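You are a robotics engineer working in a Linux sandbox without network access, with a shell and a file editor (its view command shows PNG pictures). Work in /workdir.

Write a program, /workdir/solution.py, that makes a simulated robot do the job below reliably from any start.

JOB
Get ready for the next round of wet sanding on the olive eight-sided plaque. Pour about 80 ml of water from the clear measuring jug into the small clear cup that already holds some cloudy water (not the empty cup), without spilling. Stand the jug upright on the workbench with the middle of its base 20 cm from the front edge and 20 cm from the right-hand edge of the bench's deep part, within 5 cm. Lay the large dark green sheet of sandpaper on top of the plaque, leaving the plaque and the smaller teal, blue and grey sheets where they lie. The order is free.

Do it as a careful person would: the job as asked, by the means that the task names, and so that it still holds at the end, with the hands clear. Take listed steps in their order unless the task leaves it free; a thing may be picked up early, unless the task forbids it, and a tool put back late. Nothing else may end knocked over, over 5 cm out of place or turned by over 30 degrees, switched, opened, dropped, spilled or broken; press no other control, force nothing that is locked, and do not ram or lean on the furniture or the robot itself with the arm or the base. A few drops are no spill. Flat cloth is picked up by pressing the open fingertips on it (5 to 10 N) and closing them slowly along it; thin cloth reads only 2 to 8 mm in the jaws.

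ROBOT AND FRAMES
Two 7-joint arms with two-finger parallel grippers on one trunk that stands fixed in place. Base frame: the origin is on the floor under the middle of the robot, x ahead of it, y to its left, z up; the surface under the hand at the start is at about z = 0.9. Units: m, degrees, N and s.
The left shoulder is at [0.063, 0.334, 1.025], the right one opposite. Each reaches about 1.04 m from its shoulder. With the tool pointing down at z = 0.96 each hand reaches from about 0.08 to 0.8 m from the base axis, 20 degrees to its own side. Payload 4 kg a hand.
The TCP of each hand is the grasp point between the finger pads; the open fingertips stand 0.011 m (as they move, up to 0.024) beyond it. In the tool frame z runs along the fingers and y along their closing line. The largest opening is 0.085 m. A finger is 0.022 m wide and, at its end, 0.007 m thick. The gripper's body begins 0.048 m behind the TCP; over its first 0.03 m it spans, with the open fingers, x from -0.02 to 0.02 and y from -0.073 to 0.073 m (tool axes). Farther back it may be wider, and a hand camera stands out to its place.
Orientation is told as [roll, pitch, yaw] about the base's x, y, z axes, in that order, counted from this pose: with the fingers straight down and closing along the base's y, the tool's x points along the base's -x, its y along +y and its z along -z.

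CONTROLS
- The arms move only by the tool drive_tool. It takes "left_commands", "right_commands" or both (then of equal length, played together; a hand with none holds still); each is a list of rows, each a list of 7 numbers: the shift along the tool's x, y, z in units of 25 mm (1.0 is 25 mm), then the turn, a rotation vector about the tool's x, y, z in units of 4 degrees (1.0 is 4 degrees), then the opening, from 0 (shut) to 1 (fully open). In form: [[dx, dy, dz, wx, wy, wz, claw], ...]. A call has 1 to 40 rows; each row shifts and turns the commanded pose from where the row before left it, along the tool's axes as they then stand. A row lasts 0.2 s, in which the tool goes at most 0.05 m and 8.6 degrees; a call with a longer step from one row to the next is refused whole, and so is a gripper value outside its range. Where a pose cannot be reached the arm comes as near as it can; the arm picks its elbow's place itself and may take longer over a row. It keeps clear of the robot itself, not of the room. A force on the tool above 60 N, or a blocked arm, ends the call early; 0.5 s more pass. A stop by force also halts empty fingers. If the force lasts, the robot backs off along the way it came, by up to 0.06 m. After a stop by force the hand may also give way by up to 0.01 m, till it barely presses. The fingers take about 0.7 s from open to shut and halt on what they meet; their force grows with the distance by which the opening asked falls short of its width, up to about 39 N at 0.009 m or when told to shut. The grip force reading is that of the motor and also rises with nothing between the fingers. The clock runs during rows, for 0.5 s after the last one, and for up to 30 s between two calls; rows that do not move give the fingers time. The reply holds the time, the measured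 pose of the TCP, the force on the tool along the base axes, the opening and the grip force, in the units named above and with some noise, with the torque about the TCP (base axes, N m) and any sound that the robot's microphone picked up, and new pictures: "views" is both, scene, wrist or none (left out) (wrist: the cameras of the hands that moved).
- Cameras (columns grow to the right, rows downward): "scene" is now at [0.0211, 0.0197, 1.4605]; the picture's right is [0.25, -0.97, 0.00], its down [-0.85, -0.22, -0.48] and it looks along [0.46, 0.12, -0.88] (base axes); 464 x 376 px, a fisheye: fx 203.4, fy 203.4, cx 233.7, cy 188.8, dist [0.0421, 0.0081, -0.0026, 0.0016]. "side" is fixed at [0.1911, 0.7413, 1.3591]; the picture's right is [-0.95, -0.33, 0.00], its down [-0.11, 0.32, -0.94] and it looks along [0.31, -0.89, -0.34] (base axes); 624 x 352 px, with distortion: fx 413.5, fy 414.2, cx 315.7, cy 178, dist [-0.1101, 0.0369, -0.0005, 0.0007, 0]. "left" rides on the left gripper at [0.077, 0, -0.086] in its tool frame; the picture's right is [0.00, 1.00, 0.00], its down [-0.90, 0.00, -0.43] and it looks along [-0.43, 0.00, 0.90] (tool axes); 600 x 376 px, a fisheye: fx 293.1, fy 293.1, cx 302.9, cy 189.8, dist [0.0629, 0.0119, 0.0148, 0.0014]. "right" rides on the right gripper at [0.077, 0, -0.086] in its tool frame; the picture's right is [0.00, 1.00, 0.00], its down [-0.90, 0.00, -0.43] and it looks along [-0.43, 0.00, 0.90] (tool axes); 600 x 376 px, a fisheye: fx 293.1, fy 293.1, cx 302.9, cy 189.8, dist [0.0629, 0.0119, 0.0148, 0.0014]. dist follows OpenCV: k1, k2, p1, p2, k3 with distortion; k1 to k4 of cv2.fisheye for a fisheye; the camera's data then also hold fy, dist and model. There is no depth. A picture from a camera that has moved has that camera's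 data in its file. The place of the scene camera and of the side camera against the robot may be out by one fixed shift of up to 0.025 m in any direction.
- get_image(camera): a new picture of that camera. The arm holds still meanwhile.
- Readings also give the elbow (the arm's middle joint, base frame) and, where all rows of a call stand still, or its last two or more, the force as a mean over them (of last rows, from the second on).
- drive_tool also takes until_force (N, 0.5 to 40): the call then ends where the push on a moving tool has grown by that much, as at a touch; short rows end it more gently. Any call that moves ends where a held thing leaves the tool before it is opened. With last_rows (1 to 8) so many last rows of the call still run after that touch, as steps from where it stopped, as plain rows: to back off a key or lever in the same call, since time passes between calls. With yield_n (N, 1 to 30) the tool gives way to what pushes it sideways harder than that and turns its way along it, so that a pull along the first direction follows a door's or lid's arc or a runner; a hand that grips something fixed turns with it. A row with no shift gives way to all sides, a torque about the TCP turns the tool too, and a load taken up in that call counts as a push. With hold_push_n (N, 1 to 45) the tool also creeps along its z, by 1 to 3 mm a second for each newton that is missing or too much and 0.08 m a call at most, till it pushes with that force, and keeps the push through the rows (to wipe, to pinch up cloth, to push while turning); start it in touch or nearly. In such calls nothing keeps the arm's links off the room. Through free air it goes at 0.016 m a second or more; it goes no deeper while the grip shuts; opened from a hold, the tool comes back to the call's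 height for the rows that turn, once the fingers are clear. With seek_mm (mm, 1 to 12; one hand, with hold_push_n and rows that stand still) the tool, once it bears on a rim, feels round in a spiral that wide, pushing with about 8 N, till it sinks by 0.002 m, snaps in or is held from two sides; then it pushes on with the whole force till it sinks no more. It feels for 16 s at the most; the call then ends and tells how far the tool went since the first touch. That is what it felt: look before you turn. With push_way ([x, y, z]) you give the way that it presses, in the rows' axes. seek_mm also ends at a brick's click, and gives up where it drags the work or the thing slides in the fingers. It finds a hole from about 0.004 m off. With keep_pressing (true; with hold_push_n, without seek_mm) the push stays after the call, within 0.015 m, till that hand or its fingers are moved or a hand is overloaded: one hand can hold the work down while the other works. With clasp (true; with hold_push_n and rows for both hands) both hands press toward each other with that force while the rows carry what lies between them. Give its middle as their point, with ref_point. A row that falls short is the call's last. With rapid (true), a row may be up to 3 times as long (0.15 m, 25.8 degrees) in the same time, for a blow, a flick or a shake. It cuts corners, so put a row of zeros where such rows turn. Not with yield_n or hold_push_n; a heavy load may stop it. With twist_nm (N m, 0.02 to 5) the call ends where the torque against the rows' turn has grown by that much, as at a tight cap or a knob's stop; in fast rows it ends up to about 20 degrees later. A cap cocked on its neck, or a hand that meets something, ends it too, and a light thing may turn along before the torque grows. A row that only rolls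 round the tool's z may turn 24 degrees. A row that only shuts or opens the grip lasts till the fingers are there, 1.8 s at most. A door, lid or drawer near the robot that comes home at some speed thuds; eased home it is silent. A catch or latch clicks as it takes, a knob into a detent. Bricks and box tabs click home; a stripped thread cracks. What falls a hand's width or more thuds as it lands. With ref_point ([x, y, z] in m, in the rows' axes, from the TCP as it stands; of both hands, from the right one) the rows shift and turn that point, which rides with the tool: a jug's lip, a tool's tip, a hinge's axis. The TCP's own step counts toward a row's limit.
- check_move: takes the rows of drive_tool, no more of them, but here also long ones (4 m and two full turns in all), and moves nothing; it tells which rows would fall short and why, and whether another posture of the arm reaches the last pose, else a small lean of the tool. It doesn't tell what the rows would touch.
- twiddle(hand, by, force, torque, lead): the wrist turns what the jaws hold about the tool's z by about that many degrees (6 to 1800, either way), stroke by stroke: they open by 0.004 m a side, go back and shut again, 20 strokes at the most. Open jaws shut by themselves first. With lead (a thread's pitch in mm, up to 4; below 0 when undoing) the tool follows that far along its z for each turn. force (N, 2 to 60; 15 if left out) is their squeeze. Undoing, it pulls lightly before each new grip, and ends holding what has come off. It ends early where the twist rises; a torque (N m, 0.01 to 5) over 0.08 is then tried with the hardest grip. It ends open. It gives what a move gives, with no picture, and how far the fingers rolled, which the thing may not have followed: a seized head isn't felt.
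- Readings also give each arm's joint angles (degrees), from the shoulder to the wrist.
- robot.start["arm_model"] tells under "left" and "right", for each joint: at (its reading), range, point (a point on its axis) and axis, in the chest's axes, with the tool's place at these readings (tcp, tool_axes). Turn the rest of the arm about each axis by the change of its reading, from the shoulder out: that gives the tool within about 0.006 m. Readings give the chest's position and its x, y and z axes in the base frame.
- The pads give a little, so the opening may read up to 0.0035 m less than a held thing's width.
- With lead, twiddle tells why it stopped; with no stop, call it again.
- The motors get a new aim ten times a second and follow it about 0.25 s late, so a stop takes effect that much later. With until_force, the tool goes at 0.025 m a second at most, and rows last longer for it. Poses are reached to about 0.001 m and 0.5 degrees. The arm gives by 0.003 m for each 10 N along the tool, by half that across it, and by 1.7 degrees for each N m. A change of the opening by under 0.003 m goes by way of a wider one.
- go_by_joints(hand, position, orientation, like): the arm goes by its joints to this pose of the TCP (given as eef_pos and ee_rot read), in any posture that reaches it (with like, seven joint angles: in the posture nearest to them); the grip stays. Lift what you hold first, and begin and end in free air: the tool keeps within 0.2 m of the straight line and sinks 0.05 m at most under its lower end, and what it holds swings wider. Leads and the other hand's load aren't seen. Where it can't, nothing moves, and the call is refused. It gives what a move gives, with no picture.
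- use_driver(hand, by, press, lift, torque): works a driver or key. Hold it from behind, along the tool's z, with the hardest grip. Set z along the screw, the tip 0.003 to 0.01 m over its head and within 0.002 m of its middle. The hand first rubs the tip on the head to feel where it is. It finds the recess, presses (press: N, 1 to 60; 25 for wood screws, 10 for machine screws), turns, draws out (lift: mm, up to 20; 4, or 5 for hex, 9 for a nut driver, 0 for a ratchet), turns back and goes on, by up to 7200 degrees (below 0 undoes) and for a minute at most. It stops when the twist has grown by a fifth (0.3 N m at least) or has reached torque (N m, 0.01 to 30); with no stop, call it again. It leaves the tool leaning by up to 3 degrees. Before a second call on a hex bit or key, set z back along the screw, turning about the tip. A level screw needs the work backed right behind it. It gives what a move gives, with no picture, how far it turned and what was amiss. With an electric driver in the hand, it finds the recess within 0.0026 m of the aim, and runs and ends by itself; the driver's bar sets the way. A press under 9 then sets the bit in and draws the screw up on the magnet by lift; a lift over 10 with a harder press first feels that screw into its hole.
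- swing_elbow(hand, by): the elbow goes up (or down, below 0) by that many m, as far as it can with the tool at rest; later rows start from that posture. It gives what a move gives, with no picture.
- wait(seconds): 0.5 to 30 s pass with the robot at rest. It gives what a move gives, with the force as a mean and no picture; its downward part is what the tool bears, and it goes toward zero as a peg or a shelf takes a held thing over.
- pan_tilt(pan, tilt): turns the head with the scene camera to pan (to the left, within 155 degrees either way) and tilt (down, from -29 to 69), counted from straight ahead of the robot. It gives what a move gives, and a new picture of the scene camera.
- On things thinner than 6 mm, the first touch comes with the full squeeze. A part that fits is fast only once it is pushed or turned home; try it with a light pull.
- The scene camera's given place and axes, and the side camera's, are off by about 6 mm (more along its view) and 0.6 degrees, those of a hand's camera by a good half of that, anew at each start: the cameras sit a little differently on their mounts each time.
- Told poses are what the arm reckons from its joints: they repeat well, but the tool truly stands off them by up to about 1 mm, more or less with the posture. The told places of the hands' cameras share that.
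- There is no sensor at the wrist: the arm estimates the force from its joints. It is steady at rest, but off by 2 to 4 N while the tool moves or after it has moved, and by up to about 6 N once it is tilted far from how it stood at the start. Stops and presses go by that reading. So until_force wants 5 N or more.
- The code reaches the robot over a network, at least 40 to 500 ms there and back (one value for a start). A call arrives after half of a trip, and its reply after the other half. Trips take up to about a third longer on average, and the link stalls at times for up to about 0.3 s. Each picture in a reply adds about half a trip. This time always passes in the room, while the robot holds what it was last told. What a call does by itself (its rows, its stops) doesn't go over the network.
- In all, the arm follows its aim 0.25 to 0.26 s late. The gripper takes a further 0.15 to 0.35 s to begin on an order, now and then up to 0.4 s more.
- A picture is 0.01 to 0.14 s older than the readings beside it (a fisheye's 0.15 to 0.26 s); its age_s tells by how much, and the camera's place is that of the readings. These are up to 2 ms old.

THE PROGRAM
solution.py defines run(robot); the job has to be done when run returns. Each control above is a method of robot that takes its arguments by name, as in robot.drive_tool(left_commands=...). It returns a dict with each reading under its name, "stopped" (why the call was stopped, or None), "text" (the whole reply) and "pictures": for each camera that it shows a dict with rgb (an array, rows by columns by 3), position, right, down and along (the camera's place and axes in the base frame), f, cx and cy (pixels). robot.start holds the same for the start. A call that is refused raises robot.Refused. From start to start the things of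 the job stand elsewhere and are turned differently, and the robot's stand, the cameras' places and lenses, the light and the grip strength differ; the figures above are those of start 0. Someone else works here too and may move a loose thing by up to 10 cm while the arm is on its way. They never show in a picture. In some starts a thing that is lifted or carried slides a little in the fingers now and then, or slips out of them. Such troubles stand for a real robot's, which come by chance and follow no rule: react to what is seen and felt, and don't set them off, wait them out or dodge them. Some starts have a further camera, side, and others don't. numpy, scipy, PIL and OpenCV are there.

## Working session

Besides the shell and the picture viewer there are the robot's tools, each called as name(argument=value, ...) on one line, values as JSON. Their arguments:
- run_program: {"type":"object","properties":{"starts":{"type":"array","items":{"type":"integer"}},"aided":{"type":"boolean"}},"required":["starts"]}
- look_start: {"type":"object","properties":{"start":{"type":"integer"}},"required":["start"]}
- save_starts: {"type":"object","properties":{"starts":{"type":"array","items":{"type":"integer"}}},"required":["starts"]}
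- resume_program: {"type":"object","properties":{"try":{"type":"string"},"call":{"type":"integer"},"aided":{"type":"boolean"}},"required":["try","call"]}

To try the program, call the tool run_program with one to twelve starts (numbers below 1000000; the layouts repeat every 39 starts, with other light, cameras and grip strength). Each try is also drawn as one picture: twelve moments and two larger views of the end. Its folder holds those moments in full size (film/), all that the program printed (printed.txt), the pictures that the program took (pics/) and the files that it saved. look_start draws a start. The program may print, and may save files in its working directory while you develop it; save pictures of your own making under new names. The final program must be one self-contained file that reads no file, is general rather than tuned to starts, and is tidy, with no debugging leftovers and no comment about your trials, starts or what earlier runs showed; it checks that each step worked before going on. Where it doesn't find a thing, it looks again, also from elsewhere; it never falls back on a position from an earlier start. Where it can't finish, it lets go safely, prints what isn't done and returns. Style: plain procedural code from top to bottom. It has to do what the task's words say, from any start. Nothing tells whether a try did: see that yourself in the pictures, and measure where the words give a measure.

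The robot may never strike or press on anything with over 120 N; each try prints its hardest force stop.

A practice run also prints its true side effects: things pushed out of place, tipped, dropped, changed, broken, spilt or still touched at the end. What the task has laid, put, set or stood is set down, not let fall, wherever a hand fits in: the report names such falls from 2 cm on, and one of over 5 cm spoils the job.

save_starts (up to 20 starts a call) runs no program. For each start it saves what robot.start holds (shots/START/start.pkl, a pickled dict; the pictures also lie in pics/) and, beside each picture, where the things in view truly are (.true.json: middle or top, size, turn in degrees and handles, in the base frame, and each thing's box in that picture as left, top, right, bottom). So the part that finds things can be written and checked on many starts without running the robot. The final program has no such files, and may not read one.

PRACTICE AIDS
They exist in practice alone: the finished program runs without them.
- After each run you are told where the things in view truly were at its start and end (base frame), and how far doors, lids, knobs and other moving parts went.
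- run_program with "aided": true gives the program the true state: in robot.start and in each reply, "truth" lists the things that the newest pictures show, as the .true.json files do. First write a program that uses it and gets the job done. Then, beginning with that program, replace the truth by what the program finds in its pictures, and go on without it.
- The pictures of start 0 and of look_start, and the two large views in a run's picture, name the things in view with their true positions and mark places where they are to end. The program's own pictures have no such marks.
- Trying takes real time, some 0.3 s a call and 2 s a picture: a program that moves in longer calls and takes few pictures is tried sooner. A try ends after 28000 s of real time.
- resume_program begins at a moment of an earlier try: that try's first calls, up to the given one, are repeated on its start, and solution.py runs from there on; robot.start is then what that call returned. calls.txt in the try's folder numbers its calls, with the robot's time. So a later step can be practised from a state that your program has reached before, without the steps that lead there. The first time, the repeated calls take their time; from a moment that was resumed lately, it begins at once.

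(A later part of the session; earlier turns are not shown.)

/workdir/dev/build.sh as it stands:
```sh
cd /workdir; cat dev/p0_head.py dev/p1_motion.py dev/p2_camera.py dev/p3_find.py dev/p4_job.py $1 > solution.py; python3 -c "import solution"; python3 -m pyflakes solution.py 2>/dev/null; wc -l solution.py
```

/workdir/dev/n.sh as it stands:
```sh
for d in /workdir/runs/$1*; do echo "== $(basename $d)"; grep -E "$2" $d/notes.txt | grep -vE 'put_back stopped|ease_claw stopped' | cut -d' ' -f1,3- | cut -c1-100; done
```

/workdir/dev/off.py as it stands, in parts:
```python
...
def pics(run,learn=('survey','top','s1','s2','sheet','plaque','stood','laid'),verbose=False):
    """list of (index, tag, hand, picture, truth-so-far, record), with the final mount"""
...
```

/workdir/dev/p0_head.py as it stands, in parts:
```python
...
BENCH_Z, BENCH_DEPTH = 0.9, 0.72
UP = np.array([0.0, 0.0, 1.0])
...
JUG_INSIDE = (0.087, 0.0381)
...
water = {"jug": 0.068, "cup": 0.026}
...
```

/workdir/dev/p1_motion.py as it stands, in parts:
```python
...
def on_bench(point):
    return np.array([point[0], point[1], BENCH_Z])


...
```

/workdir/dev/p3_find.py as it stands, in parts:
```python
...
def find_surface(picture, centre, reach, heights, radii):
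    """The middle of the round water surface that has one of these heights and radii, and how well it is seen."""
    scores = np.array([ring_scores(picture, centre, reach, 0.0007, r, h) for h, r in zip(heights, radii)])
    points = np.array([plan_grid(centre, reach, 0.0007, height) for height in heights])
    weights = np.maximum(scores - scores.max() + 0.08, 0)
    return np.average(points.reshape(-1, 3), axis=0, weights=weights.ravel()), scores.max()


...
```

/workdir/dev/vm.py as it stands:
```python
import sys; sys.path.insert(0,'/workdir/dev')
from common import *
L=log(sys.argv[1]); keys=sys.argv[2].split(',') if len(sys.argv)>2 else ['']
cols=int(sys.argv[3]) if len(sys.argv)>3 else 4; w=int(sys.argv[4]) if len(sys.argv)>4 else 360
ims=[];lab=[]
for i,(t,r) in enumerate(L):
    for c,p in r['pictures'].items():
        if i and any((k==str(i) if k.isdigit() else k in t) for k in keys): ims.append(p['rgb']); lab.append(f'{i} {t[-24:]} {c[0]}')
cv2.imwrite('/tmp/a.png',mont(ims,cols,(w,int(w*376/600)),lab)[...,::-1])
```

run_program(starts=[118,133,134,135,138,139,140,141,144,151,153,155], aided=false)

```text
start 118: the program ran to its end; ended at 443 s after 197 calls; force stops 0; side effects: none; picture: runs/022_start118/film.png
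truly, at the start (base frame, m): measuring jug middle [0.613, 0.118, 0.962], turned -144.0 degrees; clear plastic water cup middle [0.665, -0.136, 0.936], turned -25.0 degrees; workbench top [0.59, 0.462, 0.9], turned -90.0 degrees; dark green eight-hundred-grit sandpaper middle [0.719, -0.347, 0.902], its own corners [[0.703, -0.264, 0.905], [0.641, -0.375, 0.904], [0.735, -0.424, 0.9], [0.801, -0.313, 0.9]], 100% lying open; green resin and wood plaque middle [0.781, 0.329, 0.907], turned 48.0 degrees
truly, at the end (base frame, m): measuring jug middle [0.445, 0.014, 0.962], turned -16.0 degrees; clear plastic water cup middle [0.665, -0.136, 0.936], turned -25.0 degrees; workbench top [0.59, 0.462, 0.9], turned -90.0 degrees; dark green eight-hundred-grit sandpaper middle [0.782, 0.329, 0.918], its own corners [[0.773, 0.412, 0.919], [0.706, 0.305, 0.925], [0.787, 0.254, 0.932], [0.865, 0.353, 0.914]], 100% lying open; green resin and wood plaque middle [0.781, 0.329, 0.907], turned 48.0 degrees; lid middle [0.727, -0.611, 1.048], turned 98.0 degrees; lid middle [0.78, -0.536, 1.048], turned 98.0 degrees; tub of white pearl powder middle [0.727, -0.611, 1.035], turned 98.0 degrees; lid middle [0.723, -0.61, 1.018], turned 51.0 degrees; tub of cream glow powder middle [0.78, -0.536, 1.035], turned 98.0 degrees; lid middle [0.782, -0.535, 1.018], turned 51.0 degrees; empty clear tub middle [0.723, -0.61, 1.005], turned 51.0 degrees; dark slate three-twenty-grit sandpaper middle [0.684, -0.251, 0.901], its own corners [[0.638, -0.218, 0.902], [0.659, -0.304, 0.901], [0.732, -0.28, 0.901], [0.707, -0.203, 0.901]], 100% lying open; lid middle [0.725, -0.609, 0.988], turned 4.0 degrees; empty clear tub middle [0.782, -0.535, 1.005], turned 51.0 degrees; lid middle [0.781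, -0.536, 0.988], turned 4.0 degrees
truly, parts that move: blue scale tare button slides from 0 (shut) to 2 (open) mm: -0 at the start, -0 to -0 on the way, -0 at the end; pink scale power button slides from 0 (shut) to 2 (open) mm: -0 at the start, -0 to -0 on the way, -0 at the end

start 133: the program ran to its end; ended at 365 s after 150 calls; force stops 0; side effects: none; picture: runs/022_start133/film.png
truly, at the start (base frame, m): measuring jug middle [0.414, 0.239, 0.962], turned -72.0 degrees; clear plastic water cup middle [0.859, -0.111, 0.936], turned 7.0 degrees; workbench top [0.59, 0.462, 0.9], turned -90.0 degrees; dark green eight-hundred-grit sandpaper middle [0.719, -0.347, 0.902], its own corners [[0.703, -0.264, 0.905], [0.641, -0.375, 0.904], [0.735, -0.424, 0.9], [0.801, -0.313, 0.9]], 100% lying open; green resin and wood plaque middle [0.678, 0.312, 0.907], turned -178.0 degrees
truly, at the end (base frame, m): measuring jug middle [0.442, 0.006, 0.962], turned -20.0 degrees; clear plastic water cup middle [0.859, -0.111, 0.936], turned 7.0 degrees; workbench top [0.59, 0.462, 0.9], turned -90.0 degrees; dark green eight-hundred-grit sandpaper middle [0.677, 0.316, 0.917], its own corners [[0.726, 0.384, 0.917], [0.604, 0.35, 0.918], [0.632, 0.255, 0.913], [0.756, 0.278, 0.912]], 100% lying open; green resin and wood plaque middle [0.678, 0.312, 0.907], turned -178.0 degrees; lid middle [0.727, -0.611, 1.048], turned 98.0 degrees; lid middle [0.78, -0.536, 1.048], turned 98.0 degrees; tub of white pearl powder middle [0.727, -0.611, 1.035], turned 98.0 degrees; lid middle [0.723, -0.61, 1.018], turned 51.0 degrees; tub of cream glow powder middle [0.78, -0.536, 1.035], turned 98.0 degrees; lid middle [0.782, -0.535, 1.018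], turned 51.0 degrees; empty clear tub middle [0.723, -0.61, 1.005], turned 51.0 degrees; dark slate three-twenty-grit sandpaper middle [0.684, -0.251, 0.901], its own corners [[0.639, -0.216, 0.902], [0.657, -0.303, 0.901], [0.731, -0.281, 0.901], [0.709, -0.204, 0.902]], 100% lying open; lid middle [0.725, -0.609, 0.988], turned 4.0 degrees; empty clear tub middle [0.782, -0.535, 1.005], turned 51.0 degrees; lid middle [0.781, -0.536, 0.988], turned 4.0 degrees
truly, parts that move: blue scale tare button slides from 0 (shut) to 2 (open) mm: -0 at the start, -0 to -0 on the way, -0 at the end; pink scale power button slides from 0 (shut) to 2 (open) mm: -0 at the start, -0 to -0 on the way, -0 at the end

start 134: the program ran to its end; ended at 381 s after 154 calls; force stops 0; side effects: none; picture: runs/022_start134/film.png
truly, at the start (base frame, m): measuring jug middle [0.557, 0.135, 0.962], turned 76.0 degrees; clear plastic water cup middle [0.784, -0.022, 0.936], turned -40.0 degrees; workbench top [0.64, 0.462, 0.9], turned -90.0 degrees; dark green eight-hundred-grit sandpaper middle [0.769, -0.347, 0.902], its own corners [[0.753, -0.264, 0.905], [0.691, -0.375, 0.904], [0.785, -0.424, 0.9], [0.851, -0.313, 0.9]], 100% lying open; green resin and wood plaque middle [0.852, 0.214, 0.907], turned -82.0 degrees
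truly, at the end (base frame, m): measuring jug middle [0.494, 0.009, 0.962], turned -15.0 degrees; clear plastic water cup middle [0.784, -0.022, 0.936], turned -40.0 degrees; workbench top [0.64, 0.462, 0.9], turned -90.0 degrees; dark green eight-hundred-grit sandpaper middle [0.847, 0.221, 0.918], its own corners [[0.874, 0.3, 0.92], [0.769, 0.231, 0.926], [0.818, 0.149, 0.917], [0.933, 0.207, 0.916]], 100% lying open; green resin and wood plaque middle [0.852, 0.214, 0.907], turned -82.0 degrees; lid middle [0.777, -0.611, 1.048], turned 98.0 degrees; tub of white pearl powder middle [0.777, -0.611, 1.035], turned 98.0 degrees; lid middle [0.773, -0.61, 1.018], turned 51.0 degrees; lid middle [0.83, -0.536, 1.048], turned 98.0 degrees; dark slate three-twenty-grit sandpaper middle [0.734, -0.251, 0.901], its own corners [[0.688, -0.217, 0.902], [0.709, -0.303, 0.901], [0.781, -0.28, 0.901], [0.758, -0.203, 0.902]], 100% lying open; tub of cream glow powder middle [0.83, -0.536, 1.035], turned 98.0 degrees; empty clear tub middle [0.773, -0.61, 1.005], turned 51.0 degrees; lid middle [0.832, -0.535, 1.018], turned 51.0 degrees; lid middle [0.775, -0.609, 0.988], turned 4.0 degrees; empty clear tub middle [0.832, -0.535, 1.005], turned 51.0 degrees; empty clear tub middle [0.775, -0.609, 0.974], turned 4.0 degrees
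truly, parts that move: blue scale tare button slides from 0 (shut) to 2 (open) mm: -0 at the start, -0 to -0 on the way, -0 at the end; pink scale power button slides from 0 (shut) to 2 (open) mm: -0 at the start, -0 to -0 on the way, -0 at the end

start 135: the program ran to its end; ended at 351 s after 147 calls; force stops 0; side effects: none; picture: runs/022_start135/film.png
truly, at the start (base frame, m): measuring jug middle [0.479, 0.137, 0.962], turned -64.0 degrees; clear plastic water cup middle [0.779, -0.111, 0.936], turned -140.0 degrees; workbench top [0.59, 0.462, 0.9], turned -90.0 degrees; dark green eight-hundred-grit sandpaper middle [0.719, -0.347, 0.902], its own corners [[0.703, -0.264, 0.905], [0.641, -0.375, 0.904], [0.735, -0.424, 0.9], [0.801, -0.313, 0.9]], 100% lying open; green resin and wood plaque middle [0.711, 0.08, 0.907], turned -21.0 degrees
truly, at the end (base frame, m): measuring jug middle [0.44, 0.005, 0.962], turned -19.0 degrees; clear plastic water cup middle [0.779, -0.111, 0.936], turned -140.0 degrees; workbench top [0.59, 0.462, 0.9], turned -90.0 degrees; dark green eight-hundred-grit sandpaper middle [0.711, 0.078, 0.918], its own corners [[0.783, 0.121, 0.918], [0.657, 0.138, 0.924], [0.645, 0.041, 0.929], [0.769, 0.013, 0.915]], 100% lying open; green resin and wood plaque middle [0.711, 0.08, 0.907], turned -21.0 degrees; lid middle [0.727, -0.611, 1.048], turned 98.0 degrees; lid middle [0.78, -0.536, 1.048], turned 98.0 degrees; tub of white pearl powder middle [0.727, -0.611, 1.035], turned 98.0 degrees; lid middle [0.723, -0.61, 1.018], turned 51.0 degrees; tub of cream glow powder middle [0.78, -0.536, 1.035], turned 98.0 degrees; lid middle [0.782, -0.535, 1.018], turned 51.0 degrees; empty clear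 tub middle [0.723, -0.61, 1.005], turned 51.0 degrees; dark slate three-twenty-grit sandpaper middle [0.684, -0.251, 0.901], its own corners [[0.638, -0.218, 0.902], [0.659, -0.303, 0.901], [0.732, -0.279, 0.901], [0.707, -0.203, 0.902]], 100% lying open; lid middle [0.725, -0.609, 0.988], turned 4.0 degrees; empty clear tub middle [0.782, -0.535, 1.005], turned 51.0 degrees; lid middle [0.781, -0.536, 0.988], turned 4.0 degrees
truly, parts that move: blue scale tare button slides from 0 (shut) to 2 (open) mm: -0 at the start, -0 to -0 on the way, -0 at the end; pink scale power button slides from 0 (shut) to 2 (open) mm: -0 at the start, -0 to -0 on the way, -0 at the end

start 138: the program ran to its end; ended at 390 s after 174 calls; force stops 0; side effects: none; picture: runs/022_start138/film.png
truly, at the start (base frame, m): measuring jug middle [0.46, 0.172, 0.962], turned -42.0 degrees; clear plastic water cup middle [0.777, -0.146, 0.936], turned 160.0 degrees; workbench top [0.59, 0.463, 0.9], turned -90.0 degrees; dark green eight-hundred-grit sandpaper middle [0.72, -0.346, 0.902], its own corners [[0.703, -0.264, 0.905], [0.641, -0.374, 0.904], [0.735, -0.424, 0.9], [0.801, -0.313, 0.9]], 100% lying open; green resin and wood plaque middle [0.823, 0.371, 0.907], turned -108.0 degrees
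truly, at the end (base frame, m): measuring jug middle [0.441, 0.007, 0.962], turned -21.0 degrees; clear plastic water cup middle [0.777, -0.146, 0.936], turned 160.0 degrees; workbench top [0.59, 0.463, 0.9], turned -90.0 degrees; dark green eight-hundred-grit sandpaper middle [0.816, 0.369, 0.919], its own corners [[0.886, 0.414, 0.919], [0.761, 0.425, 0.929], [0.754, 0.333, 0.935], [0.875, 0.305, 0.916]], 97% lying open; green resin and wood plaque middle [0.823, 0.371, 0.907], turned -108.0 degrees; lid middle [0.727, -0.611, 1.048], turned 98.0 degrees; lid middle [0.78, -0.535, 1.048], turned 98.0 degrees; tub of white pearl powder middle [0.727, -0.611, 1.035], turned 98.0 degrees; lid middle [0.723, -0.609, 1.018], turned 51.0 degrees; tub of cream glow powder middle [0.78, -0.535, 1.035], turned 98.0 degrees; lid middle [0.782, -0.535, 1.018], turned 51.0 degrees; empty clear tub middle [0.723, -0.609, 1.005], turned 51.0 degrees; dark slate three-twenty-grit sandpaper middle [0.684, -0.251, 0.901], its own corners [[0.638, -0.217, 0.902], [0.659, -0.303, 0.901], [0.732, -0.28, 0.901], [0.708, -0.203, 0.902]], 100% lying open; lid middle [0.725, -0.609, 0.988], turned 4.0 degrees; empty clear tub middle [0.782, -0.535, 1.005], turned 51.0 degrees; lid middle [0.782, -0.536, 0.988], turned 4.0 degrees
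truly, parts that move: blue scale tare button slides from 0 (shut) to 2 (open) mm: -0 at the start, -0 to -0 on the way, -0 at the end; pink scale power button slides from 0 (shut) to 2 (open) mm: -0 at the start, -0 to -0 on the way, -0 at the end

start 139: the program ran to its end; ended at 398 s after 184 calls; force stops 0; side effects: none; picture: runs/022_start139/film.png
truly, at the start (base frame, m): measuring jug middle [0.384, -0.075, 0.962], turned -38.0 degrees; clear plastic water cup middle [0.65, -0.105, 0.936], turned -162.0 degrees; workbench top [0.59, 0.463, 0.9], turned -90.0 degrees; dark green eight-hundred-grit sandpaper middle [0.72, -0.346, 0.902], its own corners [[0.703, -0.264, 0.905], [0.641, -0.374, 0.904], [0.735, -0.424, 0.9], [0.801, -0.313, 0.9]], 100% lying open; green resin and wood plaque middle [0.734, 0.118, 0.907], turned 9.0 degrees; dark slate three-twenty-grit sandpaper middle [0.684, -0.251, 0.901], its own corners [[0.638, -0.217, 0.902], [0.659, -0.303, 0.9], [0.732, -0.28, 0.901], [0.708, -0.203, 0.902]], 100% lying open; worn teal two-forty-grit sandpaper middle [0.711, -0.249, 0.9], its own corners [[0.658, -0.217, 0.9], [0.692, -0.302, 0.9], [0.759, -0.281, 0.9], [0.729, -0.197, 0.9]], 100% lying open; olive sandpaper scrap middle [0.715, -0.233, 0.901], its own corners [[0.705, -0.206, 0.902], [0.722, -0.262, 0.901], [0.733, -0.248, 0.901], [0.733, -0.248, 0.901]], 100% lying open
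truly, at the end (base frame, m): measuring jug middle [0.441, 0.014, 0.962], turned -16.0 degrees; clear plastic water cup middle [0.65, -0.105, 0.936], turned -162.0 degrees; workbench top [0.59, 0.463, 0.9], turned -90.0 degrees; dark green eight-hundred-grit sandpaper middle [0.736, 0.117, 0.917], its own corners [[0.775, 0.192, 0.917], [0.659, 0.141, 0.918], [0.699, 0.05, 0.914], [0.82, 0.091, 0.912]], 100% lying open; green resin and wood plaque middle [0.734, 0.118, 0.907], turned 9.0 degrees; lid middle [0.727, -0.611, 1.048], turned 98.0 degrees; lid middle [0.78, -0.535, 1.048], turned 98.0 degrees; tub of white pearl powder middle [0.727, -0.611, 1.035], turned 98.0 degrees; lid middle [0.723, -0.609, 1.018], turned 51.0 degrees; tub of cream glow powder middle [0.78, -0.535, 1.035], turned 98.0 degrees; lid middle [0.782, -0.535, 1.018], turned 51.0 degrees; empty clear tub middle [0.723, -0.609, 1.005], turned 51.0 degrees; dark slate three-twenty-grit sandpaper middle [0.684, -0.25, 0.901], its own corners [[0.638, -0.217, 0.902], [0.659, -0.303, 0.901], [0.732, -0.28, 0.901], [0.708, -0.203, 0.902]], 100% lying open; lid middle [0.725, -0.609, 0.988], turned 4.0 degrees; empty clear tub middle [0.782, -0.535, 1.005], turned 51.0 degrees; lid middle [0.782, -0.536, 0.988], turned 4.0 degrees
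truly, parts that move: blue scale tare button slides from 0 (shut) to 2 (open) mm: -0 at the start, -0 to -0 on the way, -0 at the end; pink scale power button slides from 0 (shut) to 2 (open) mm: -0 at the start, -0 to -0 on the way, -0 at the end

start 140: the program ran to its end; ended at 350 s after 148 calls; force stops 0; side effects: none; picture: runs/022_start140/film.png
truly, at the start (base frame, m): measuring jug middle [0.502, 0.008, 0.962], turned -170.0 degrees; clear plastic water cup middle [0.8, -0.137, 0.936], turned -106.0 degrees; workbench top [0.59, 0.463, 0.9], turned -90.0 degrees; dark green eight-hundred-grit sandpaper middle [0.72, -0.346, 0.902], its own corners [[0.703, -0.264, 0.905], [0.641, -0.374, 0.904], [0.735, -0.424, 0.9], [0.801, -0.313, 0.9]], 100% lying open; green resin and wood plaque middle [0.64, 0.277, 0.907], turned 33.0 degrees; dark slate three-twenty-grit sandpaper middle [0.684, -0.251, 0.901], its own corners [[0.638, -0.217, 0.902], [0.659, -0.303, 0.9], [0.732, -0.28, 0.901], [0.708, -0.203, 0.902]], 100% lying open; worn teal two-forty-grit sandpaper middle [0.711, -0.249, 0.9], its own corners [[0.658, -0.217, 0.9], [0.692, -0.302, 0.9], [0.759, -0.281, 0.9], [0.729, -0.197, 0.9]], 100% lying open; olive sandpaper scrap middle [0.715, -0.233, 0.901], its own corners [[0.705, -0.206, 0.902], [0.722, -0.262, 0.901], [0.733, -0.248, 0.901], [0.733, -0.248, 0.901]], 100% lying open
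truly, at the end (base frame, m): measuring jug middle [0.444, 0.008, 0.962], turned -21.0 degrees; clear plastic water cup middle [0.8, -0.137, 0.936], turned -106.0 degrees; workbench top [0.59, 0.463, 0.9], turned -90.0 degrees; dark green eight-hundred-grit sandpaper middle [0.642, 0.279, 0.917], its own corners [[0.649, 0.362, 0.92], [0.566, 0.27, 0.934], [0.634, 0.203, 0.916], [0.729, 0.288, 0.914]], 100% lying open; green resin and wood plaque middle [0.64, 0.277, 0.907], turned 33.0 degrees; lid middle [0.727, -0.611, 1.048], turned 98.0 degrees; lid middle [0.78, -0.535, 1.048], turned 98.0 degrees; tub of white pearl powder middle [0.727, -0.611, 1.035], turned 98.0 degrees; lid middle [0.723, -0.609, 1.018], turned 51.0 degrees; tub of cream glow powder middle [0.78, -0.535, 1.035], turned 98.0 degrees; lid middle [0.782, -0.535, 1.018], turned 51.0 degrees; empty clear tub middle [0.723, -0.609, 1.005], turned 51.0 degrees; dark slate three-twenty-grit sandpaper middle [0.684, -0.251, 0.901], its own corners [[0.638, -0.217, 0.902], [0.659, -0.303, 0.901], [0.731, -0.28, 0.901], [0.708, -0.203, 0.902]], 100% lying open; lid middle [0.725, -0.609, 0.988], turned 4.0 degrees; empty clear tub middle [0.782, -0.535, 1.005], turned 51.0 degrees; lid middle [0.782, -0.536, 0.988], turned 4.0 degrees
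truly, parts that move: blue scale tare button slides from 0 (shut) to 2 (open) mm: -0 at the start, -0 to -0 on the way, -0 at the end; pink scale power button slides from 0 (shut) to 2 (open) mm: -0 at the start, -0 to -0 on the way, -0 at the end

start 141: the program ran to its end; ended at 316 s after 151 calls; force stops 0; side effects: none; picture: runs/022_start141/film.png
truly, at the start (base frame, m): measuring jug middle [0.323, 0.009, 0.962], turned 179.0 degrees; clear plastic water cup middle [0.649, -0.052, 0.936], turned -32.0 degrees; workbench top [0.59, 0.412, 0.9], turned -90.0 degrees; dark green eight-hundred-grit sandpaper middle [0.719, -0.397, 0.902], its own corners [[0.703, -0.314, 0.905], [0.641, -0.425, 0.904], [0.735, -0.474, 0.9], [0.801, -0.363, 0.9]], 100% lying open; green resin and wood plaque middle [0.778, 0.27, 0.907], turned 58.0 degrees
truly, at the end (base frame, m): measuring jug middle [0.443, -0.041, 0.962], turned -20.0 degrees; clear plastic water cup middle [0.649, -0.052, 0.936], turned -32.0 degrees; workbench top [0.59, 0.412, 0.9], turned -90.0 degrees; dark green eight-hundred-grit sandpaper middle [0.782, 0.277, 0.917], its own corners [[0.771, 0.36, 0.917], [0.705, 0.252, 0.916], [0.789, 0.2, 0.916], [0.865, 0.303, 0.912]], 100% lying open; green resin and wood plaque middle [0.778, 0.271, 0.907], turned 58.0 degrees; dark slate three-twenty-grit sandpaper middle [0.684, -0.3, 0.901], its own corners [[0.637, -0.269, 0.902], [0.66, -0.354, 0.901], [0.732, -0.328, 0.901], [0.706, -0.252, 0.902]], 100% lying open; worn teal two-forty-grit sandpaper middle [0.711, -0.298, 0.9], its own corners [[0.657, -0.267, 0.9], [0.692, -0.352, 0.9], [0.759, -0.33, 0.9], [0.728, -0.246, 0.9]], 100% lying open; blue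 six-sided coaster middle [0.565, 0.78, 0.905], turned -75.0 degrees; lid middle [0.78, -0.586, 1.048], turned 98.0 degrees; olive sandpaper scrap middle [0.714, -0.282, 0.901], its own corners [[0.702, -0.256, 0.902], [0.723, -0.311, 0.901], [0.733, -0.295, 0.901], [0.733, -0.295, 0.901]], 100% lying open; lid middle [0.727, -0.661, 1.048], turned 98.0 degrees; tub of cream glow powder middle [0.78, -0.586, 1.035], turned 98.0 degrees; blue scale tare button middle [0.701, 0.538, 0.929], slid to -0.0 (shut 0.0, open 0.002); lid middle [0.782, -0.585, 1.018], turned 51.0 degrees; pink scale power button middle [0.71, 0.564, 0.929], slid to -0.0 (shut 0.0, open 0.002); tub of white pearl powder middle [0.727, -0.661, 1.035], turned 98.0 degrees
truly, parts that move: blue scale tare button slides from 0 (shut) to 2 (open) mm: -0 at the start, -0 to -0 on the way, -0 at the end; pink scale power button slides from 0 (shut) to 2 (open) mm: -0 at the start, -0 to -0 on the way, -0 at the end

start 144: the program ran to its end; ended at 386 s after 171 calls; force stops 0; side effects: none; picture: runs/022_start144/film.png
truly, at the start (base frame, m): measuring jug middle [0.422, -0.097, 0.962], turned 93.0 degrees; clear plastic water cup middle [0.652, -0.042, 0.936], turned 149.0 degrees; workbench top [0.59, 0.463, 0.9], turned -90.0 degrees; dark green eight-hundred-grit sandpaper middle [0.72, -0.346, 0.902], its own corners [[0.703, -0.264, 0.905], [0.641, -0.374, 0.904], [0.735, -0.424, 0.9], [0.801, -0.313, 0.9]], 100% lying open; green resin and wood plaque middle [0.847, 0.272, 0.907], turned 82.0 degrees
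truly, at the end (base frame, m): measuring jug middle [0.437, 0.009, 0.962], turned -12.0 degrees; clear plastic water cup middle [0.652, -0.042, 0.936], turned 149.0 degrees; workbench top [0.59, 0.463, 0.9], turned -90.0 degrees; dark green eight-hundred-grit sandpaper middle [0.844, 0.274, 0.918], its own corners [[0.897, 0.338, 0.921], [0.775, 0.311, 0.925], [0.792, 0.219, 0.92], [0.919, 0.23, 0.917]], 99% lying open; green resin and wood plaque middle [0.847, 0.272, 0.907], turned 82.0 degrees; lid middle [0.727, -0.611, 1.048], turned 98.0 degrees; lid middle [0.78, -0.535, 1.048], turned 98.0 degrees; tub of white pearl powder middle [0.727, -0.611, 1.035], turned 98.0 degrees; lid middle [0.723, -0.609, 1.018], turned 51.0 degrees; tub of cream glow powder middle [0.78, -0.535, 1.035], turned 98.0 degrees; lid middle [0.782, -0.535, 1.018], turned 51.0 degrees; empty clear tub middle [0.723, -0.609, 1.005], turned 51.0 degrees; dark slate three-twenty-grit sandpaper middle [0.684, -0.251, 0.901], its own corners [[0.638, -0.217, 0.902], [0.659, -0.303, 0.901], [0.731, -0.28, 0.901], [0.708, -0.203, 0.902]], 100% lying open; lid middle [0.725, -0.609, 0.988], turned 4.0 degrees; empty clear tub middle [0.782, -0.535, 1.005], turned 51.0 degrees; lid middle [0.782, -0.536, 0.988], turned 4.0 degrees
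truly, parts that move: blue scale tare button slides from 0 (shut) to 2 (open) mm: -0 at the start, -0 to -0 on the way, -0 at the end; pink scale power button slides from 0 (shut) to 2 (open) mm: -0 at the start, -0 to -0 on the way, -0 at the end

start 151: the program ran to its end; ended at 358 s after 150 calls; force stops 0; side effects: none; picture: runs/022_start151/film.png
truly, at the start (base frame, m): measuring jug middle [0.548, 0.105, 0.962], turned -112.0 degrees; clear plastic water cup middle [0.803, -0.004, 0.936], turned -71.0 degrees; workbench top [0.64, 0.512, 0.9], turned -90.0 degrees; dark green eight-hundred-grit sandpaper middle [0.769, -0.297, 0.902], its own corners [[0.753, -0.214, 0.905], [0.691, -0.325, 0.904], [0.785, -0.374, 0.9], [0.851, -0.263, 0.9]], 100% lying open; green resin and wood plaque middle [0.798, 0.245, 0.907], turned 40.0 degrees
truly, at the end (base frame, m): measuring jug middle [0.49, 0.057, 0.962], turned -18.0 degrees; clear plastic water cup middle [0.803, -0.004, 0.936], turned -71.0 degrees; workbench top [0.64, 0.512, 0.9], turned -90.0 degrees; dark green eight-hundred-grit sandpaper middle [0.797, 0.248, 0.921], its own corners [[0.79, 0.332, 0.917], [0.723, 0.227, 0.937], [0.796, 0.177, 0.939], [0.88, 0.271, 0.922]], 99% lying open; green resin and wood plaque middle [0.798, 0.245, 0.907], turned 40.0 degrees; lid middle [0.777, -0.561, 1.048], turned 98.0 degrees; tub of white pearl powder middle [0.777, -0.561, 1.035], turned 98.0 degrees; lid middle [0.773, -0.56, 1.018], turned 51.0 degrees; empty clear tub middle [0.773, -0.56, 1.005], turned 51.0 degrees; lid middle [0.83, -0.486, 1.048], turned 98.0 degrees; lid middle [0.775, -0.559, 0.988], turned 4.0 degrees; tub of cream glow powder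 middle [0.83, -0.486, 1.035], turned 98.0 degrees; lid middle [0.832, -0.485, 1.018], turned 51.0 degrees; empty clear tub middle [0.775, -0.559, 0.974], turned 4.0 degrees; lid middle [0.775, -0.56, 0.957], turned -43.0 degrees; empty clear tub middle [0.832, -0.485, 1.005], turned 51.0 degrees
truly, parts that move: blue scale tare button slides from 0 (shut) to 2 (open) mm: -0 at the start, -0 to -0 on the way, -0 at the end; pink scale power button slides from 0 (shut) to 2 (open) mm: -0 at the start, -0 to -0 on the way, -0 at the end

start 153: the program ran to its end; ended at 347 s after 150 calls; force stops 0; side effects: none; picture: runs/022_start153/film.png
truly, at the start (base frame, m): measuring jug middle [0.523, 0.173, 0.962], turned -33.0 degrees; clear plastic water cup middle [0.725, -0.123, 0.936], turned 175.0 degrees; workbench top [0.59, 0.462, 0.9], turned -90.0 degrees; dark green eight-hundred-grit sandpaper middle [0.719, -0.347, 0.902], its own corners [[0.703, -0.264, 0.905], [0.641, -0.375, 0.904], [0.735, -0.424, 0.9], [0.801, -0.313, 0.9]], 100% lying open; green resin and wood plaque middle [0.746, 0.257, 0.907], turned 13.0 degrees
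truly, at the end (base frame, m): measuring jug middle [0.44, 0.01, 0.962], turned -21.0 degrees; clear plastic water cup middle [0.725, -0.123, 0.936], turned 175.0 degrees; workbench top [0.59, 0.462, 0.9], turned -90.0 degrees; dark green eight-hundred-grit sandpaper middle [0.747, 0.261, 0.917], its own corners [[0.781, 0.337, 0.916], [0.669, 0.279, 0.916], [0.714, 0.192, 0.91], [0.832, 0.24, 0.912]], 100% lying open; green resin and wood plaque middle [0.747, 0.258, 0.907], turned 13.0 degrees; lid middle [0.727, -0.611, 1.048], turned 98.0 degrees; lid middle [0.78, -0.536, 1.048], turned 98.0 degrees; tub of white pearl powder middle [0.727, -0.611, 1.035], turned 98.0 degrees; lid middle [0.723, -0.61, 1.018], turned 51.0 degrees; tub of cream glow powder middle [0.78, -0.536, 1.035], turned 98.0 degrees; lid middle [0.782, -0.535, 1.018], turned 51.0 degrees; empty clear tub middle [0.723, -0.61, 1.005], turned 51.0 degrees; dark slate three-twenty-grit sandpaper middle [0.684, -0.251, 0.901], its own corners [[0.638, -0.217, 0.902], [0.658, -0.303, 0.901], [0.731, -0.28, 0.901], [0.708, -0.203, 0.902]], 100% lying open; lid middle [0.725, -0.609, 0.988], turned 4.0 degrees; empty clear tub middle [0.782, -0.535, 1.005], turned 51.0 degrees; lid middle [0.781, -0.536, 0.988], turned 4.0 degrees
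truly, parts that move: blue scale tare button slides from 0 (shut) to 2 (open) mm: -0 at the start, -0 to -0 on the way, -0 at the end; pink scale power button slides from 0 (shut) to 2 (open) mm: -0 at the start, -0 to -0 on the way, -0 at the end

start 155: the program ran to its end; ended at 342 s after 146 calls; force stops 0; side effects: none; picture: runs/022_start155/film.png
truly, at the start (base frame, m): measuring jug middle [0.336, 0.192, 0.962], turned 87.0 degrees; clear plastic water cup middle [0.842, -0.133, 0.936], turned -56.0 degrees; workbench top [0.59, 0.463, 0.9], turned -90.0 degrees; dark green eight-hundred-grit sandpaper middle [0.72, -0.346, 0.902], its own corners [[0.703, -0.264, 0.905], [0.641, -0.374, 0.904], [0.735, -0.424, 0.9], [0.801, -0.313, 0.9]], 100% lying open; green resin and wood plaque middle [0.657, -0.014, 0.907], turned -4.0 degrees
truly, at the end (base frame, m): measuring jug middle [0.442, 0.008, 0.962], turned -18.0 degrees; clear plastic water cup middle [0.842, -0.133, 0.936], turned -56.0 degrees; workbench top [0.59, 0.463, 0.9], turned -90.0 degrees; dark green eight-hundred-grit sandpaper middle [0.656, -0.016, 0.918], its own corners [[0.595, 0.041, 0.918], [0.614, -0.084, 0.924], [0.706, -0.069, 0.935], [0.704, 0.056, 0.916]], 99% lying open; green resin and wood plaque middle [0.657, -0.014, 0.907], turned -4.0 degrees; lid middle [0.727, -0.611, 1.048], turned 98.0 degrees; lid middle [0.78, -0.535, 1.048], turned 98.0 degrees; tub of white pearl powder middle [0.727, -0.611, 1.035], turned 98.0 degrees; lid middle [0.723, -0.609, 1.018], turned 51.0 degrees; tub of cream glow powder middle [0.78, -0.535, 1.035], turned 98.0 degrees; lid middle [0.782, -0.535, 1.018], turned 51.0 degrees; empty clear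 tub middle [0.723, -0.609, 1.005], turned 51.0 degrees; dark slate three-twenty-grit sandpaper middle [0.684, -0.251, 0.901], its own corners [[0.638, -0.217, 0.902], [0.659, -0.303, 0.901], [0.731, -0.28, 0.901], [0.708, -0.203, 0.902]], 100% lying open; lid middle [0.725, -0.609, 0.988], turned 4.0 degrees; empty clear tub middle [0.782, -0.535, 1.005], turned 51.0 degrees; lid middle [0.782, -0.536, 0.988], turned 4.0 degrees
truly, parts that move: blue scale tare button slides from 0 (shut) to 2 (open) mm: -0 at the start, -0 to -0 on the way, -0 at the end; pink scale power button slides from 0 (shut) to 2 (open) mm: -0 at the start, -0 to -0 on the way, -0 at the end
```

```bash
cd /workdir; sh dev/n.sh 022 '!|pours|pinch|laid' | grep -v 'carry_by_rim stopped'; cat runs/022*/printed.txt; for d in runs/022*; do echo ${d:14} $(grep -E " sag " $d/notes.txt | awk '{printf "%s ", $4}'); done
```

```text
== 022_start118
147 pinch right in 62 z-1.00 w1.7
156 laid right in 149 lean 25
171 pinch left in 152 z-1.00 w1.7
172 !REFUSED carry_sheet:travel go_by_joints it found no way there; nothing moved
182 laid left in 418 lean 25
196 pours [ 65.3 111.9 143.3] = 78.0 cpu 17
== 022_start133
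125 pinch right in 62 z-1.00 w1.6
136 laid right in 374 lean 40
150 pours [ 64.4 112.7 146.1] = 81.7 cpu 15
== 022_start134
72 !REFUSED pour:travel go_by_joints it found no way there; nothing moved
125 pinch right in 62 z-0.99 w1.6
136 laid right in 20 lean 45
153 pours [ 64.5 115.2 144.1] = 79.5 cpu 16
== 022_start135
124 pinch right in 62 z-1.00 w1.6
135 laid right in 350 lean 25
147 pours [ 68.9 113.6 150.7] = 81.8 cpu 15
== 022_start138
125 pinch right in 62 z-1.00 w1.6
134 laid right in 149 lean 25
149 pinch left in 152 z-1.00 w1.6
160 laid left in -6 lean 25
174 pours [ 65.6 117.3 144.6] = 79.0 cpu 16
== 022_start139
64 !notat -4,9,-6 s0.56
81 !notat -3,9,-6 s0.55
159 pinch right in 62 z-1.00 w1.6
170 laid right in 382 lean 25
184 pours [ 64.7 113.  147.4] = 82.7 cpu 16
== 022_start140
123 pinch right in 62 z-1.00 w1.5
134 laid right in 406 lean 25
148 pours [ 64.2 109.4 146.5] = 82.3 cpu 14
== 022_start141
122 pinch right in 62 z-1.00 w1.5
123 !REFUSED carry_sheet:travel go_by_joints it found no way there; nothing moved
133 laid right in 418 lean 45
146 !GBJ right [ 39.  -0.   0. 102.  -0.  53.   0.] [ 18.   0. -20. 101.  -0.  53.   2.]
150 pours [ 66.2 121.3 141.1] = 74.9 cpu 14
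== 022_start144
122 pinch right in 62 z-1.00 w1.4
131 laid right in 149 lean 25
146 pinch left in 148 z-1.00 w1.4
157 laid left in 6 lean 25
171 pours [ 64.8 116.8 143.1] = 78.4 cpu 16
== 022_start151
125 pinch right in 62 z-0.99 w1.8
136 laid right in 412 lean 40
150 pours [ 64.9 109.3 145.4] = 80.4 cpu 15
== 022_start153
30 !GBJ left [ 19.  -0.   0. 101.   0.  53.  -0.] [ -4.   1. -22. 101.   0.  53.   1.]
125 pinch right in 62 z-1.00 w1.5
136 laid right in 384 lean 40
150 pours [ 64.9 119.5 142.3] = 77.4 cpu 15
== 022_start155
123 pinch right in 62 z-1.00 w1.6
134 laid right in 96 lean 25
146 pours [ 64.9 115.9 144.1] = 79.2 cpu 15
118 -0.6 7.5 7.5 7.5
133 0.6 0.6 0.6 0.6
134 0.0 0.0 0.0 0.0
135 -0.6 -0.6 -0.6 4.1
138 0.0 0.0 0.0 0.0
139 -0.6 -0.6 -0.6 -0.6
140 0.6 3.5 2.9 2.9
141 -0.6 0.0 0.0 -0.6
144 0.0 7.0 7.0 6.4
151 7.5 7.5 4.6 4.6
153 0.6 0.6 0.6 0.6
155 0.0 0.0 0.0 0.0
```

```bash
cd /workdir && grep -E "see jug| at |notat|rim" runs/022_start139/notes.txt | cut -d' ' -f1,3- | head -24 | tr '\n' ';'; echo; grep -E "see jug| at |notat| rim |!" runs/022_start118/notes.txt | cut -d' ' -f1,3- | cut -c1-50 | head -24 | tr '\n' ';'; echo; python3 dev/vm.py 022_start139 jug_is_at 4 400
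```

```text
31 see jug 372,-66 -39d s0.84 l0.114 ;37 at -0,0,1 s0.79;40 at -0,0,1 s0.71;44 at -0,0,0 s0.67;46 rim left 21 F 38.3;54 see jug 427,16 -17d s0.83 l0.109 ;58 at -0,1,-3 s0.66;61 at 1,-1,-0 s0.80;64 !notat -4,9,-6 s0.56;71 see jug 426,17 -17d s0.83 l0.115 ;75 at 1,1,-2 s0.66;78 at 2,-1,-0 s0.82;81 !notat -3,9,-6 s0.55;88 see jug 426,19 -16d s0.84 l0.112 ;92 at 0,2,-2 s0.66;95 at 1,0,-0 s0.86;98 at -3,7,-5 s0.57;115 vol 64.7 s0.75 rim0.67;121 vol 113.0 s0.91 rim0.66;127 vol 147.4 s0.92 rim0.68;140 see jug 426,17 -16d s0.84 l0.107 ;183 see jug 426,17 -16d s0.84 l0.102 ;
32 see jug 623,125 -145d s0.81 l0.089 ;37 at 0,1,-1 s0.80;40 at 1,1,-1 s0.75;44 at -0,1,-1 s0.73;46 !STOP stand_jug:carry_by_rim stopped in row 5 (;46 rim left 127 F 36.9;53 see jug 429,12 -28d s0.82 l0.092 ;59 at -0,1,0 s0.81;62 at -0,0,0 s0.73;66 at 2,-0,1 s0.71;68 rim left 10 F 37.4;76 see jug 429,13 -16d s0.82 l0.111 ;80 at 0,1,-1 s0.69;83 at 1,0,-1 s0.84;86 at 1,2,-2 s0.59;120 !STOP pour:put_back stopped in row 5 (right ha;128 see jug 431,17 -16d s0.82 l0.109 ;172 !REFUSED carry_sheet:travel go_by_joints it fo;195 see jug 431,17 -16d s0.81 l0.098 ;
```

View /tmp/a.png

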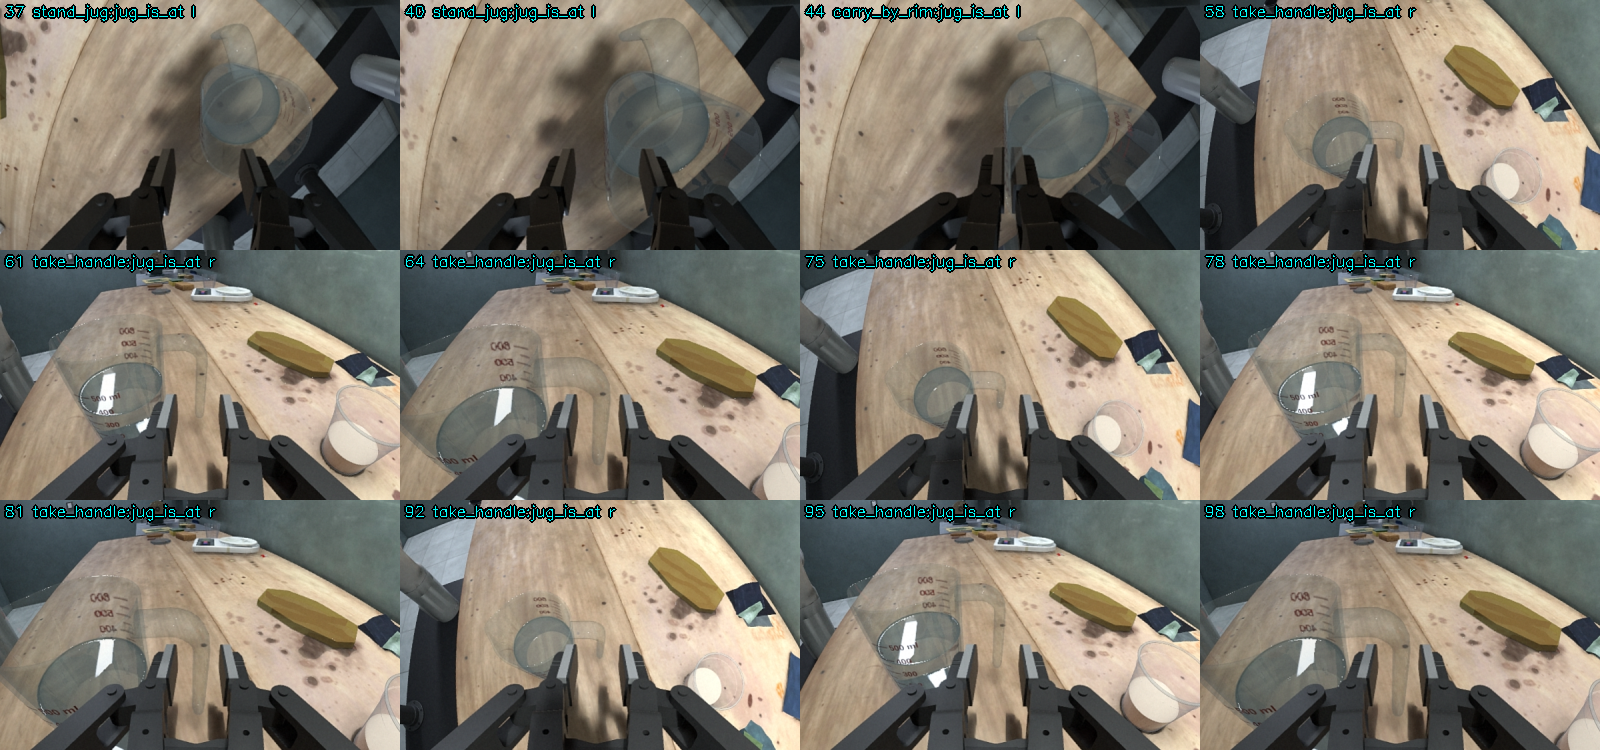

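```bash
cd /workdir && python3 - <<'E'
import glob,os,pickle,numpy as np,collections
S=collections.defaultdict(list)
for d in sorted(glob.glob('runs/01[89]*')+glob.glob('runs/022*')):
    L=pickle.load(open(d+'/log.pkl','rb'))
    for l in open(d+'/notes.txt'):
        e=l.split()
        if e[2] in('at','!notat'):
            t,r=L[int(e[0])]; h=list(r['pictures'])[0]; z=r[h+'_eef_pos'][2]
            k=t.split(':')[0]
            k+=(' above' if z>1.05 else ' grip') if k=='stand_jug' else '' if k=='carry_by_rim' else (' above' if z>1.05 else ' ready' if z>0.987 else ' grip')
            v=np.array([float(x) for x in e[3].split(',')]); S[k].append((np.linalg.norm(v),e[3],float(e[4][1:]),d[14:]))
for k,v in S.items():
    v.sort(reverse=True); print(k,len(v),'minscore',min(x[2] for x in v),' | '.join('%.0f (%s) %s'%(x[0],x[1],x[3]) for x in v[:6]))
E
grep -n "def jug_is_at" -A8 dev/p4_job.py
```

```text
stand_jug above 34 minscore 0.74 2 (-2,-1,-1) 82 | 2 (1,2,-0) 80 | 2 (1,-1,-1) 141 | 2 (-1,1,-1) 117 | 1 (1,0,1) 155 | 1 (0,1,-1) 123
stand_jug grip 34 minscore 0.7 2 (2,0,1) 155 | 2 (1,2,-0) 80 | 2 (1,1,-1) 118 | 2 (1,-1,-1) 127 | 2 (-1,1,-1) 117 | 1 (1,1,0) 151
carry_by_rim 34 minscore 0.53 12 (-2,-1,-12) 118 | 5 (-1,-2,-4) 98 | 4 (-3,-0,-3) 110 | 4 (-3,1,-2) 113 | 4 (-3,-2,-1) 110 | 4 (0,-3,-2) 140
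take_handle above 34 minscore 0.61 4 (-1,2,-3) 127 | 3 (-2,2,-2) 132 | 3 (3,0,-1) 113 | 3 (-0,1,-3) 139 | 3 (0,2,-2) 139 | 2 (1,1,-2) 139
take_handle ready 34 minscore 0.79 5 (4,-0,-3) 113 | 3 (1,0,-3) 135 | 3 (1,2,-2) 98 | 3 (-1,-2,2) 134 | 3 (0,-2,2) 123 | 2 (1,1,-2) 83
take_handle grip 34 minscore 0.55 12 (-4,9,-6) 139 | 11 (-3,9,-6) 139 | 9 (-3,7,-5) 139 | 9 (-1,6,-6) 135 | 8 (-3,6,-4) 131 | 8 (-3,6,-4) 117
68:def jug_is_at(robot, hand, foot, within):
69-    """Whether the hand's camera sees the jug's water where it is with the jug's foot at this point."""
70-    middle = foot + water["jug"] * UP
71-    heights = middle[2] - BENCH_Z + np.arange(-0.012, 0.0065, 0.001)
72-    radii = np.full_like(heights, np.polyval(JUG_INSIDE, water["jug"]))
73-    surface, score = find_surface(look(robot, hand), middle, 0.02, heights, radii)
74-    return score > 0.3 and np.linalg.norm(surface - middle) < within
75-
76-
```

```bash
cd /workdir && python3 - <<'E'
def rep(f,a,b,n=1):
    s=open('dev/'+f).read(); assert s.count(a)==n,(f,a,s.count(a)); open('dev/'+f,'w').write(s.replace(a,b))
rep('p4_job.py','heights = middle[2] - BENCH_Z + np.arange(-0.012, 0.0065, 0.001)','heights = water["jug"] + np.arange(-0.002, foot[2] - BENCH_Z + 0.0025, 0.001)')
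E
cat > /tmp/j1.py <<'E'
exec(open('/workdir/dev/off.py').read())
import glob,collections
S=collections.defaultdict(list)
for d in sorted(glob.glob('/workdir/runs/019*')+glob.glob('/workdir/runs/022*')):
    run=os.path.basename(d); P={o[0]:o for o in pics(run)}
    for l in open(d+'/notes.txt'):
        e=l.split()
        if e[2:4]==['see','jug']: foot=on_bench([float(x)/1000 for x in e[4].split(',')])
        if e[2] in('at','!notat'):
            i,k,h,p,T,r=P[int(e[0])]; z=r[h+'_eef_pos'][2]; lifted=r[h+'_width']<0.012
            f=foot+0.017*lifted*UP; middle=f+water['jug']*UP
            heights = water["jug"] + np.arange(-0.002, f[2] - BENCH_Z + 0.0025, 0.001)
            s,sc=find_surface(p,middle,0.02,heights,np.full_like(heights, np.polyval(JUG_INSIDE, water["jug"])))
            k='lift' if lifted else ('rim' if r[h+'_width']>0.035 else 'handle')+(' above' if z>1.05 else ' mid' if z>0.987 else ' grip')
            v=1000*(s-middle); S[k].append((np.linalg.norm(v),','.join('%.0f'%x for x in v),sc,run[:3]+run[9:]))
for k,v in S.items():
    v.sort(reverse=True); print(k,len(v),'minscore %.2f'%min(x[2] for x in v),' | '.join('%.0f (%s) %s'%(x[0],x[1],x[3]) for x in v[:4]))
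E
time python3 /tmp/j1.py
```

```text
rim above 25 minscore 0.76 2 (2,-1,-0) 022141 | 2 (1,2,-0) 022151 | 2 (2,-1,0) 022155 | 2 (1,-1,-0) 019127
rim mid 25 minscore 0.70 2 (2,-1,0) 022155 | 2 (1,2,0) 022151 | 2 (1,-1,-0) 019127 | 2 (2,-0,-0) 022141
lift 25 minscore 0.56 15 (-0,0,-15) 019118 | 4 (0,-3,-2) 022140 | 3 (-0,-3,-2) 019127 | 3 (-3,-0,-2) 019126
handle above 26 minscore 0.61 2 (-2,-0,0) 019123 | 2 (1,-2,-0) 022135 | 2 (1,1,-0) 022139 | 2 (-1,1,0) 022144
handle mid 26 minscore 0.79 3 (2,-3,-2) 022135 | 2 (-1,-2,1) 019123 | 2 (2,-1,-0) 022139 | 2 (-1,-1,1) 022134
handle grip 26 minscore 0.55 4 (2,-3,-1) 022135 | 2 (2,1,-0) 022139 | 2 (-2,1,-0) 022144 | 2 (1,0,-1) 022118
real	2m58.225s
user	4m4.414s
sys	0m6.461s
```

```bash
cd /workdir && sh dev/build.sh dev/shim.py; python3 -c "
print([(s,s%39) for s in [392,784,1175,1571,1962,2359,2750,3145,3536,3928,4319,4710]])"
```

```text
1007 solution.py
[(392, 2), (784, 4), (1175, 5), (1571, 11), (1962, 12), (2359, 19), (2750, 20), (3145, 25), (3536, 26), (3928, 28), (4319, 29), (4710, 30)]
```

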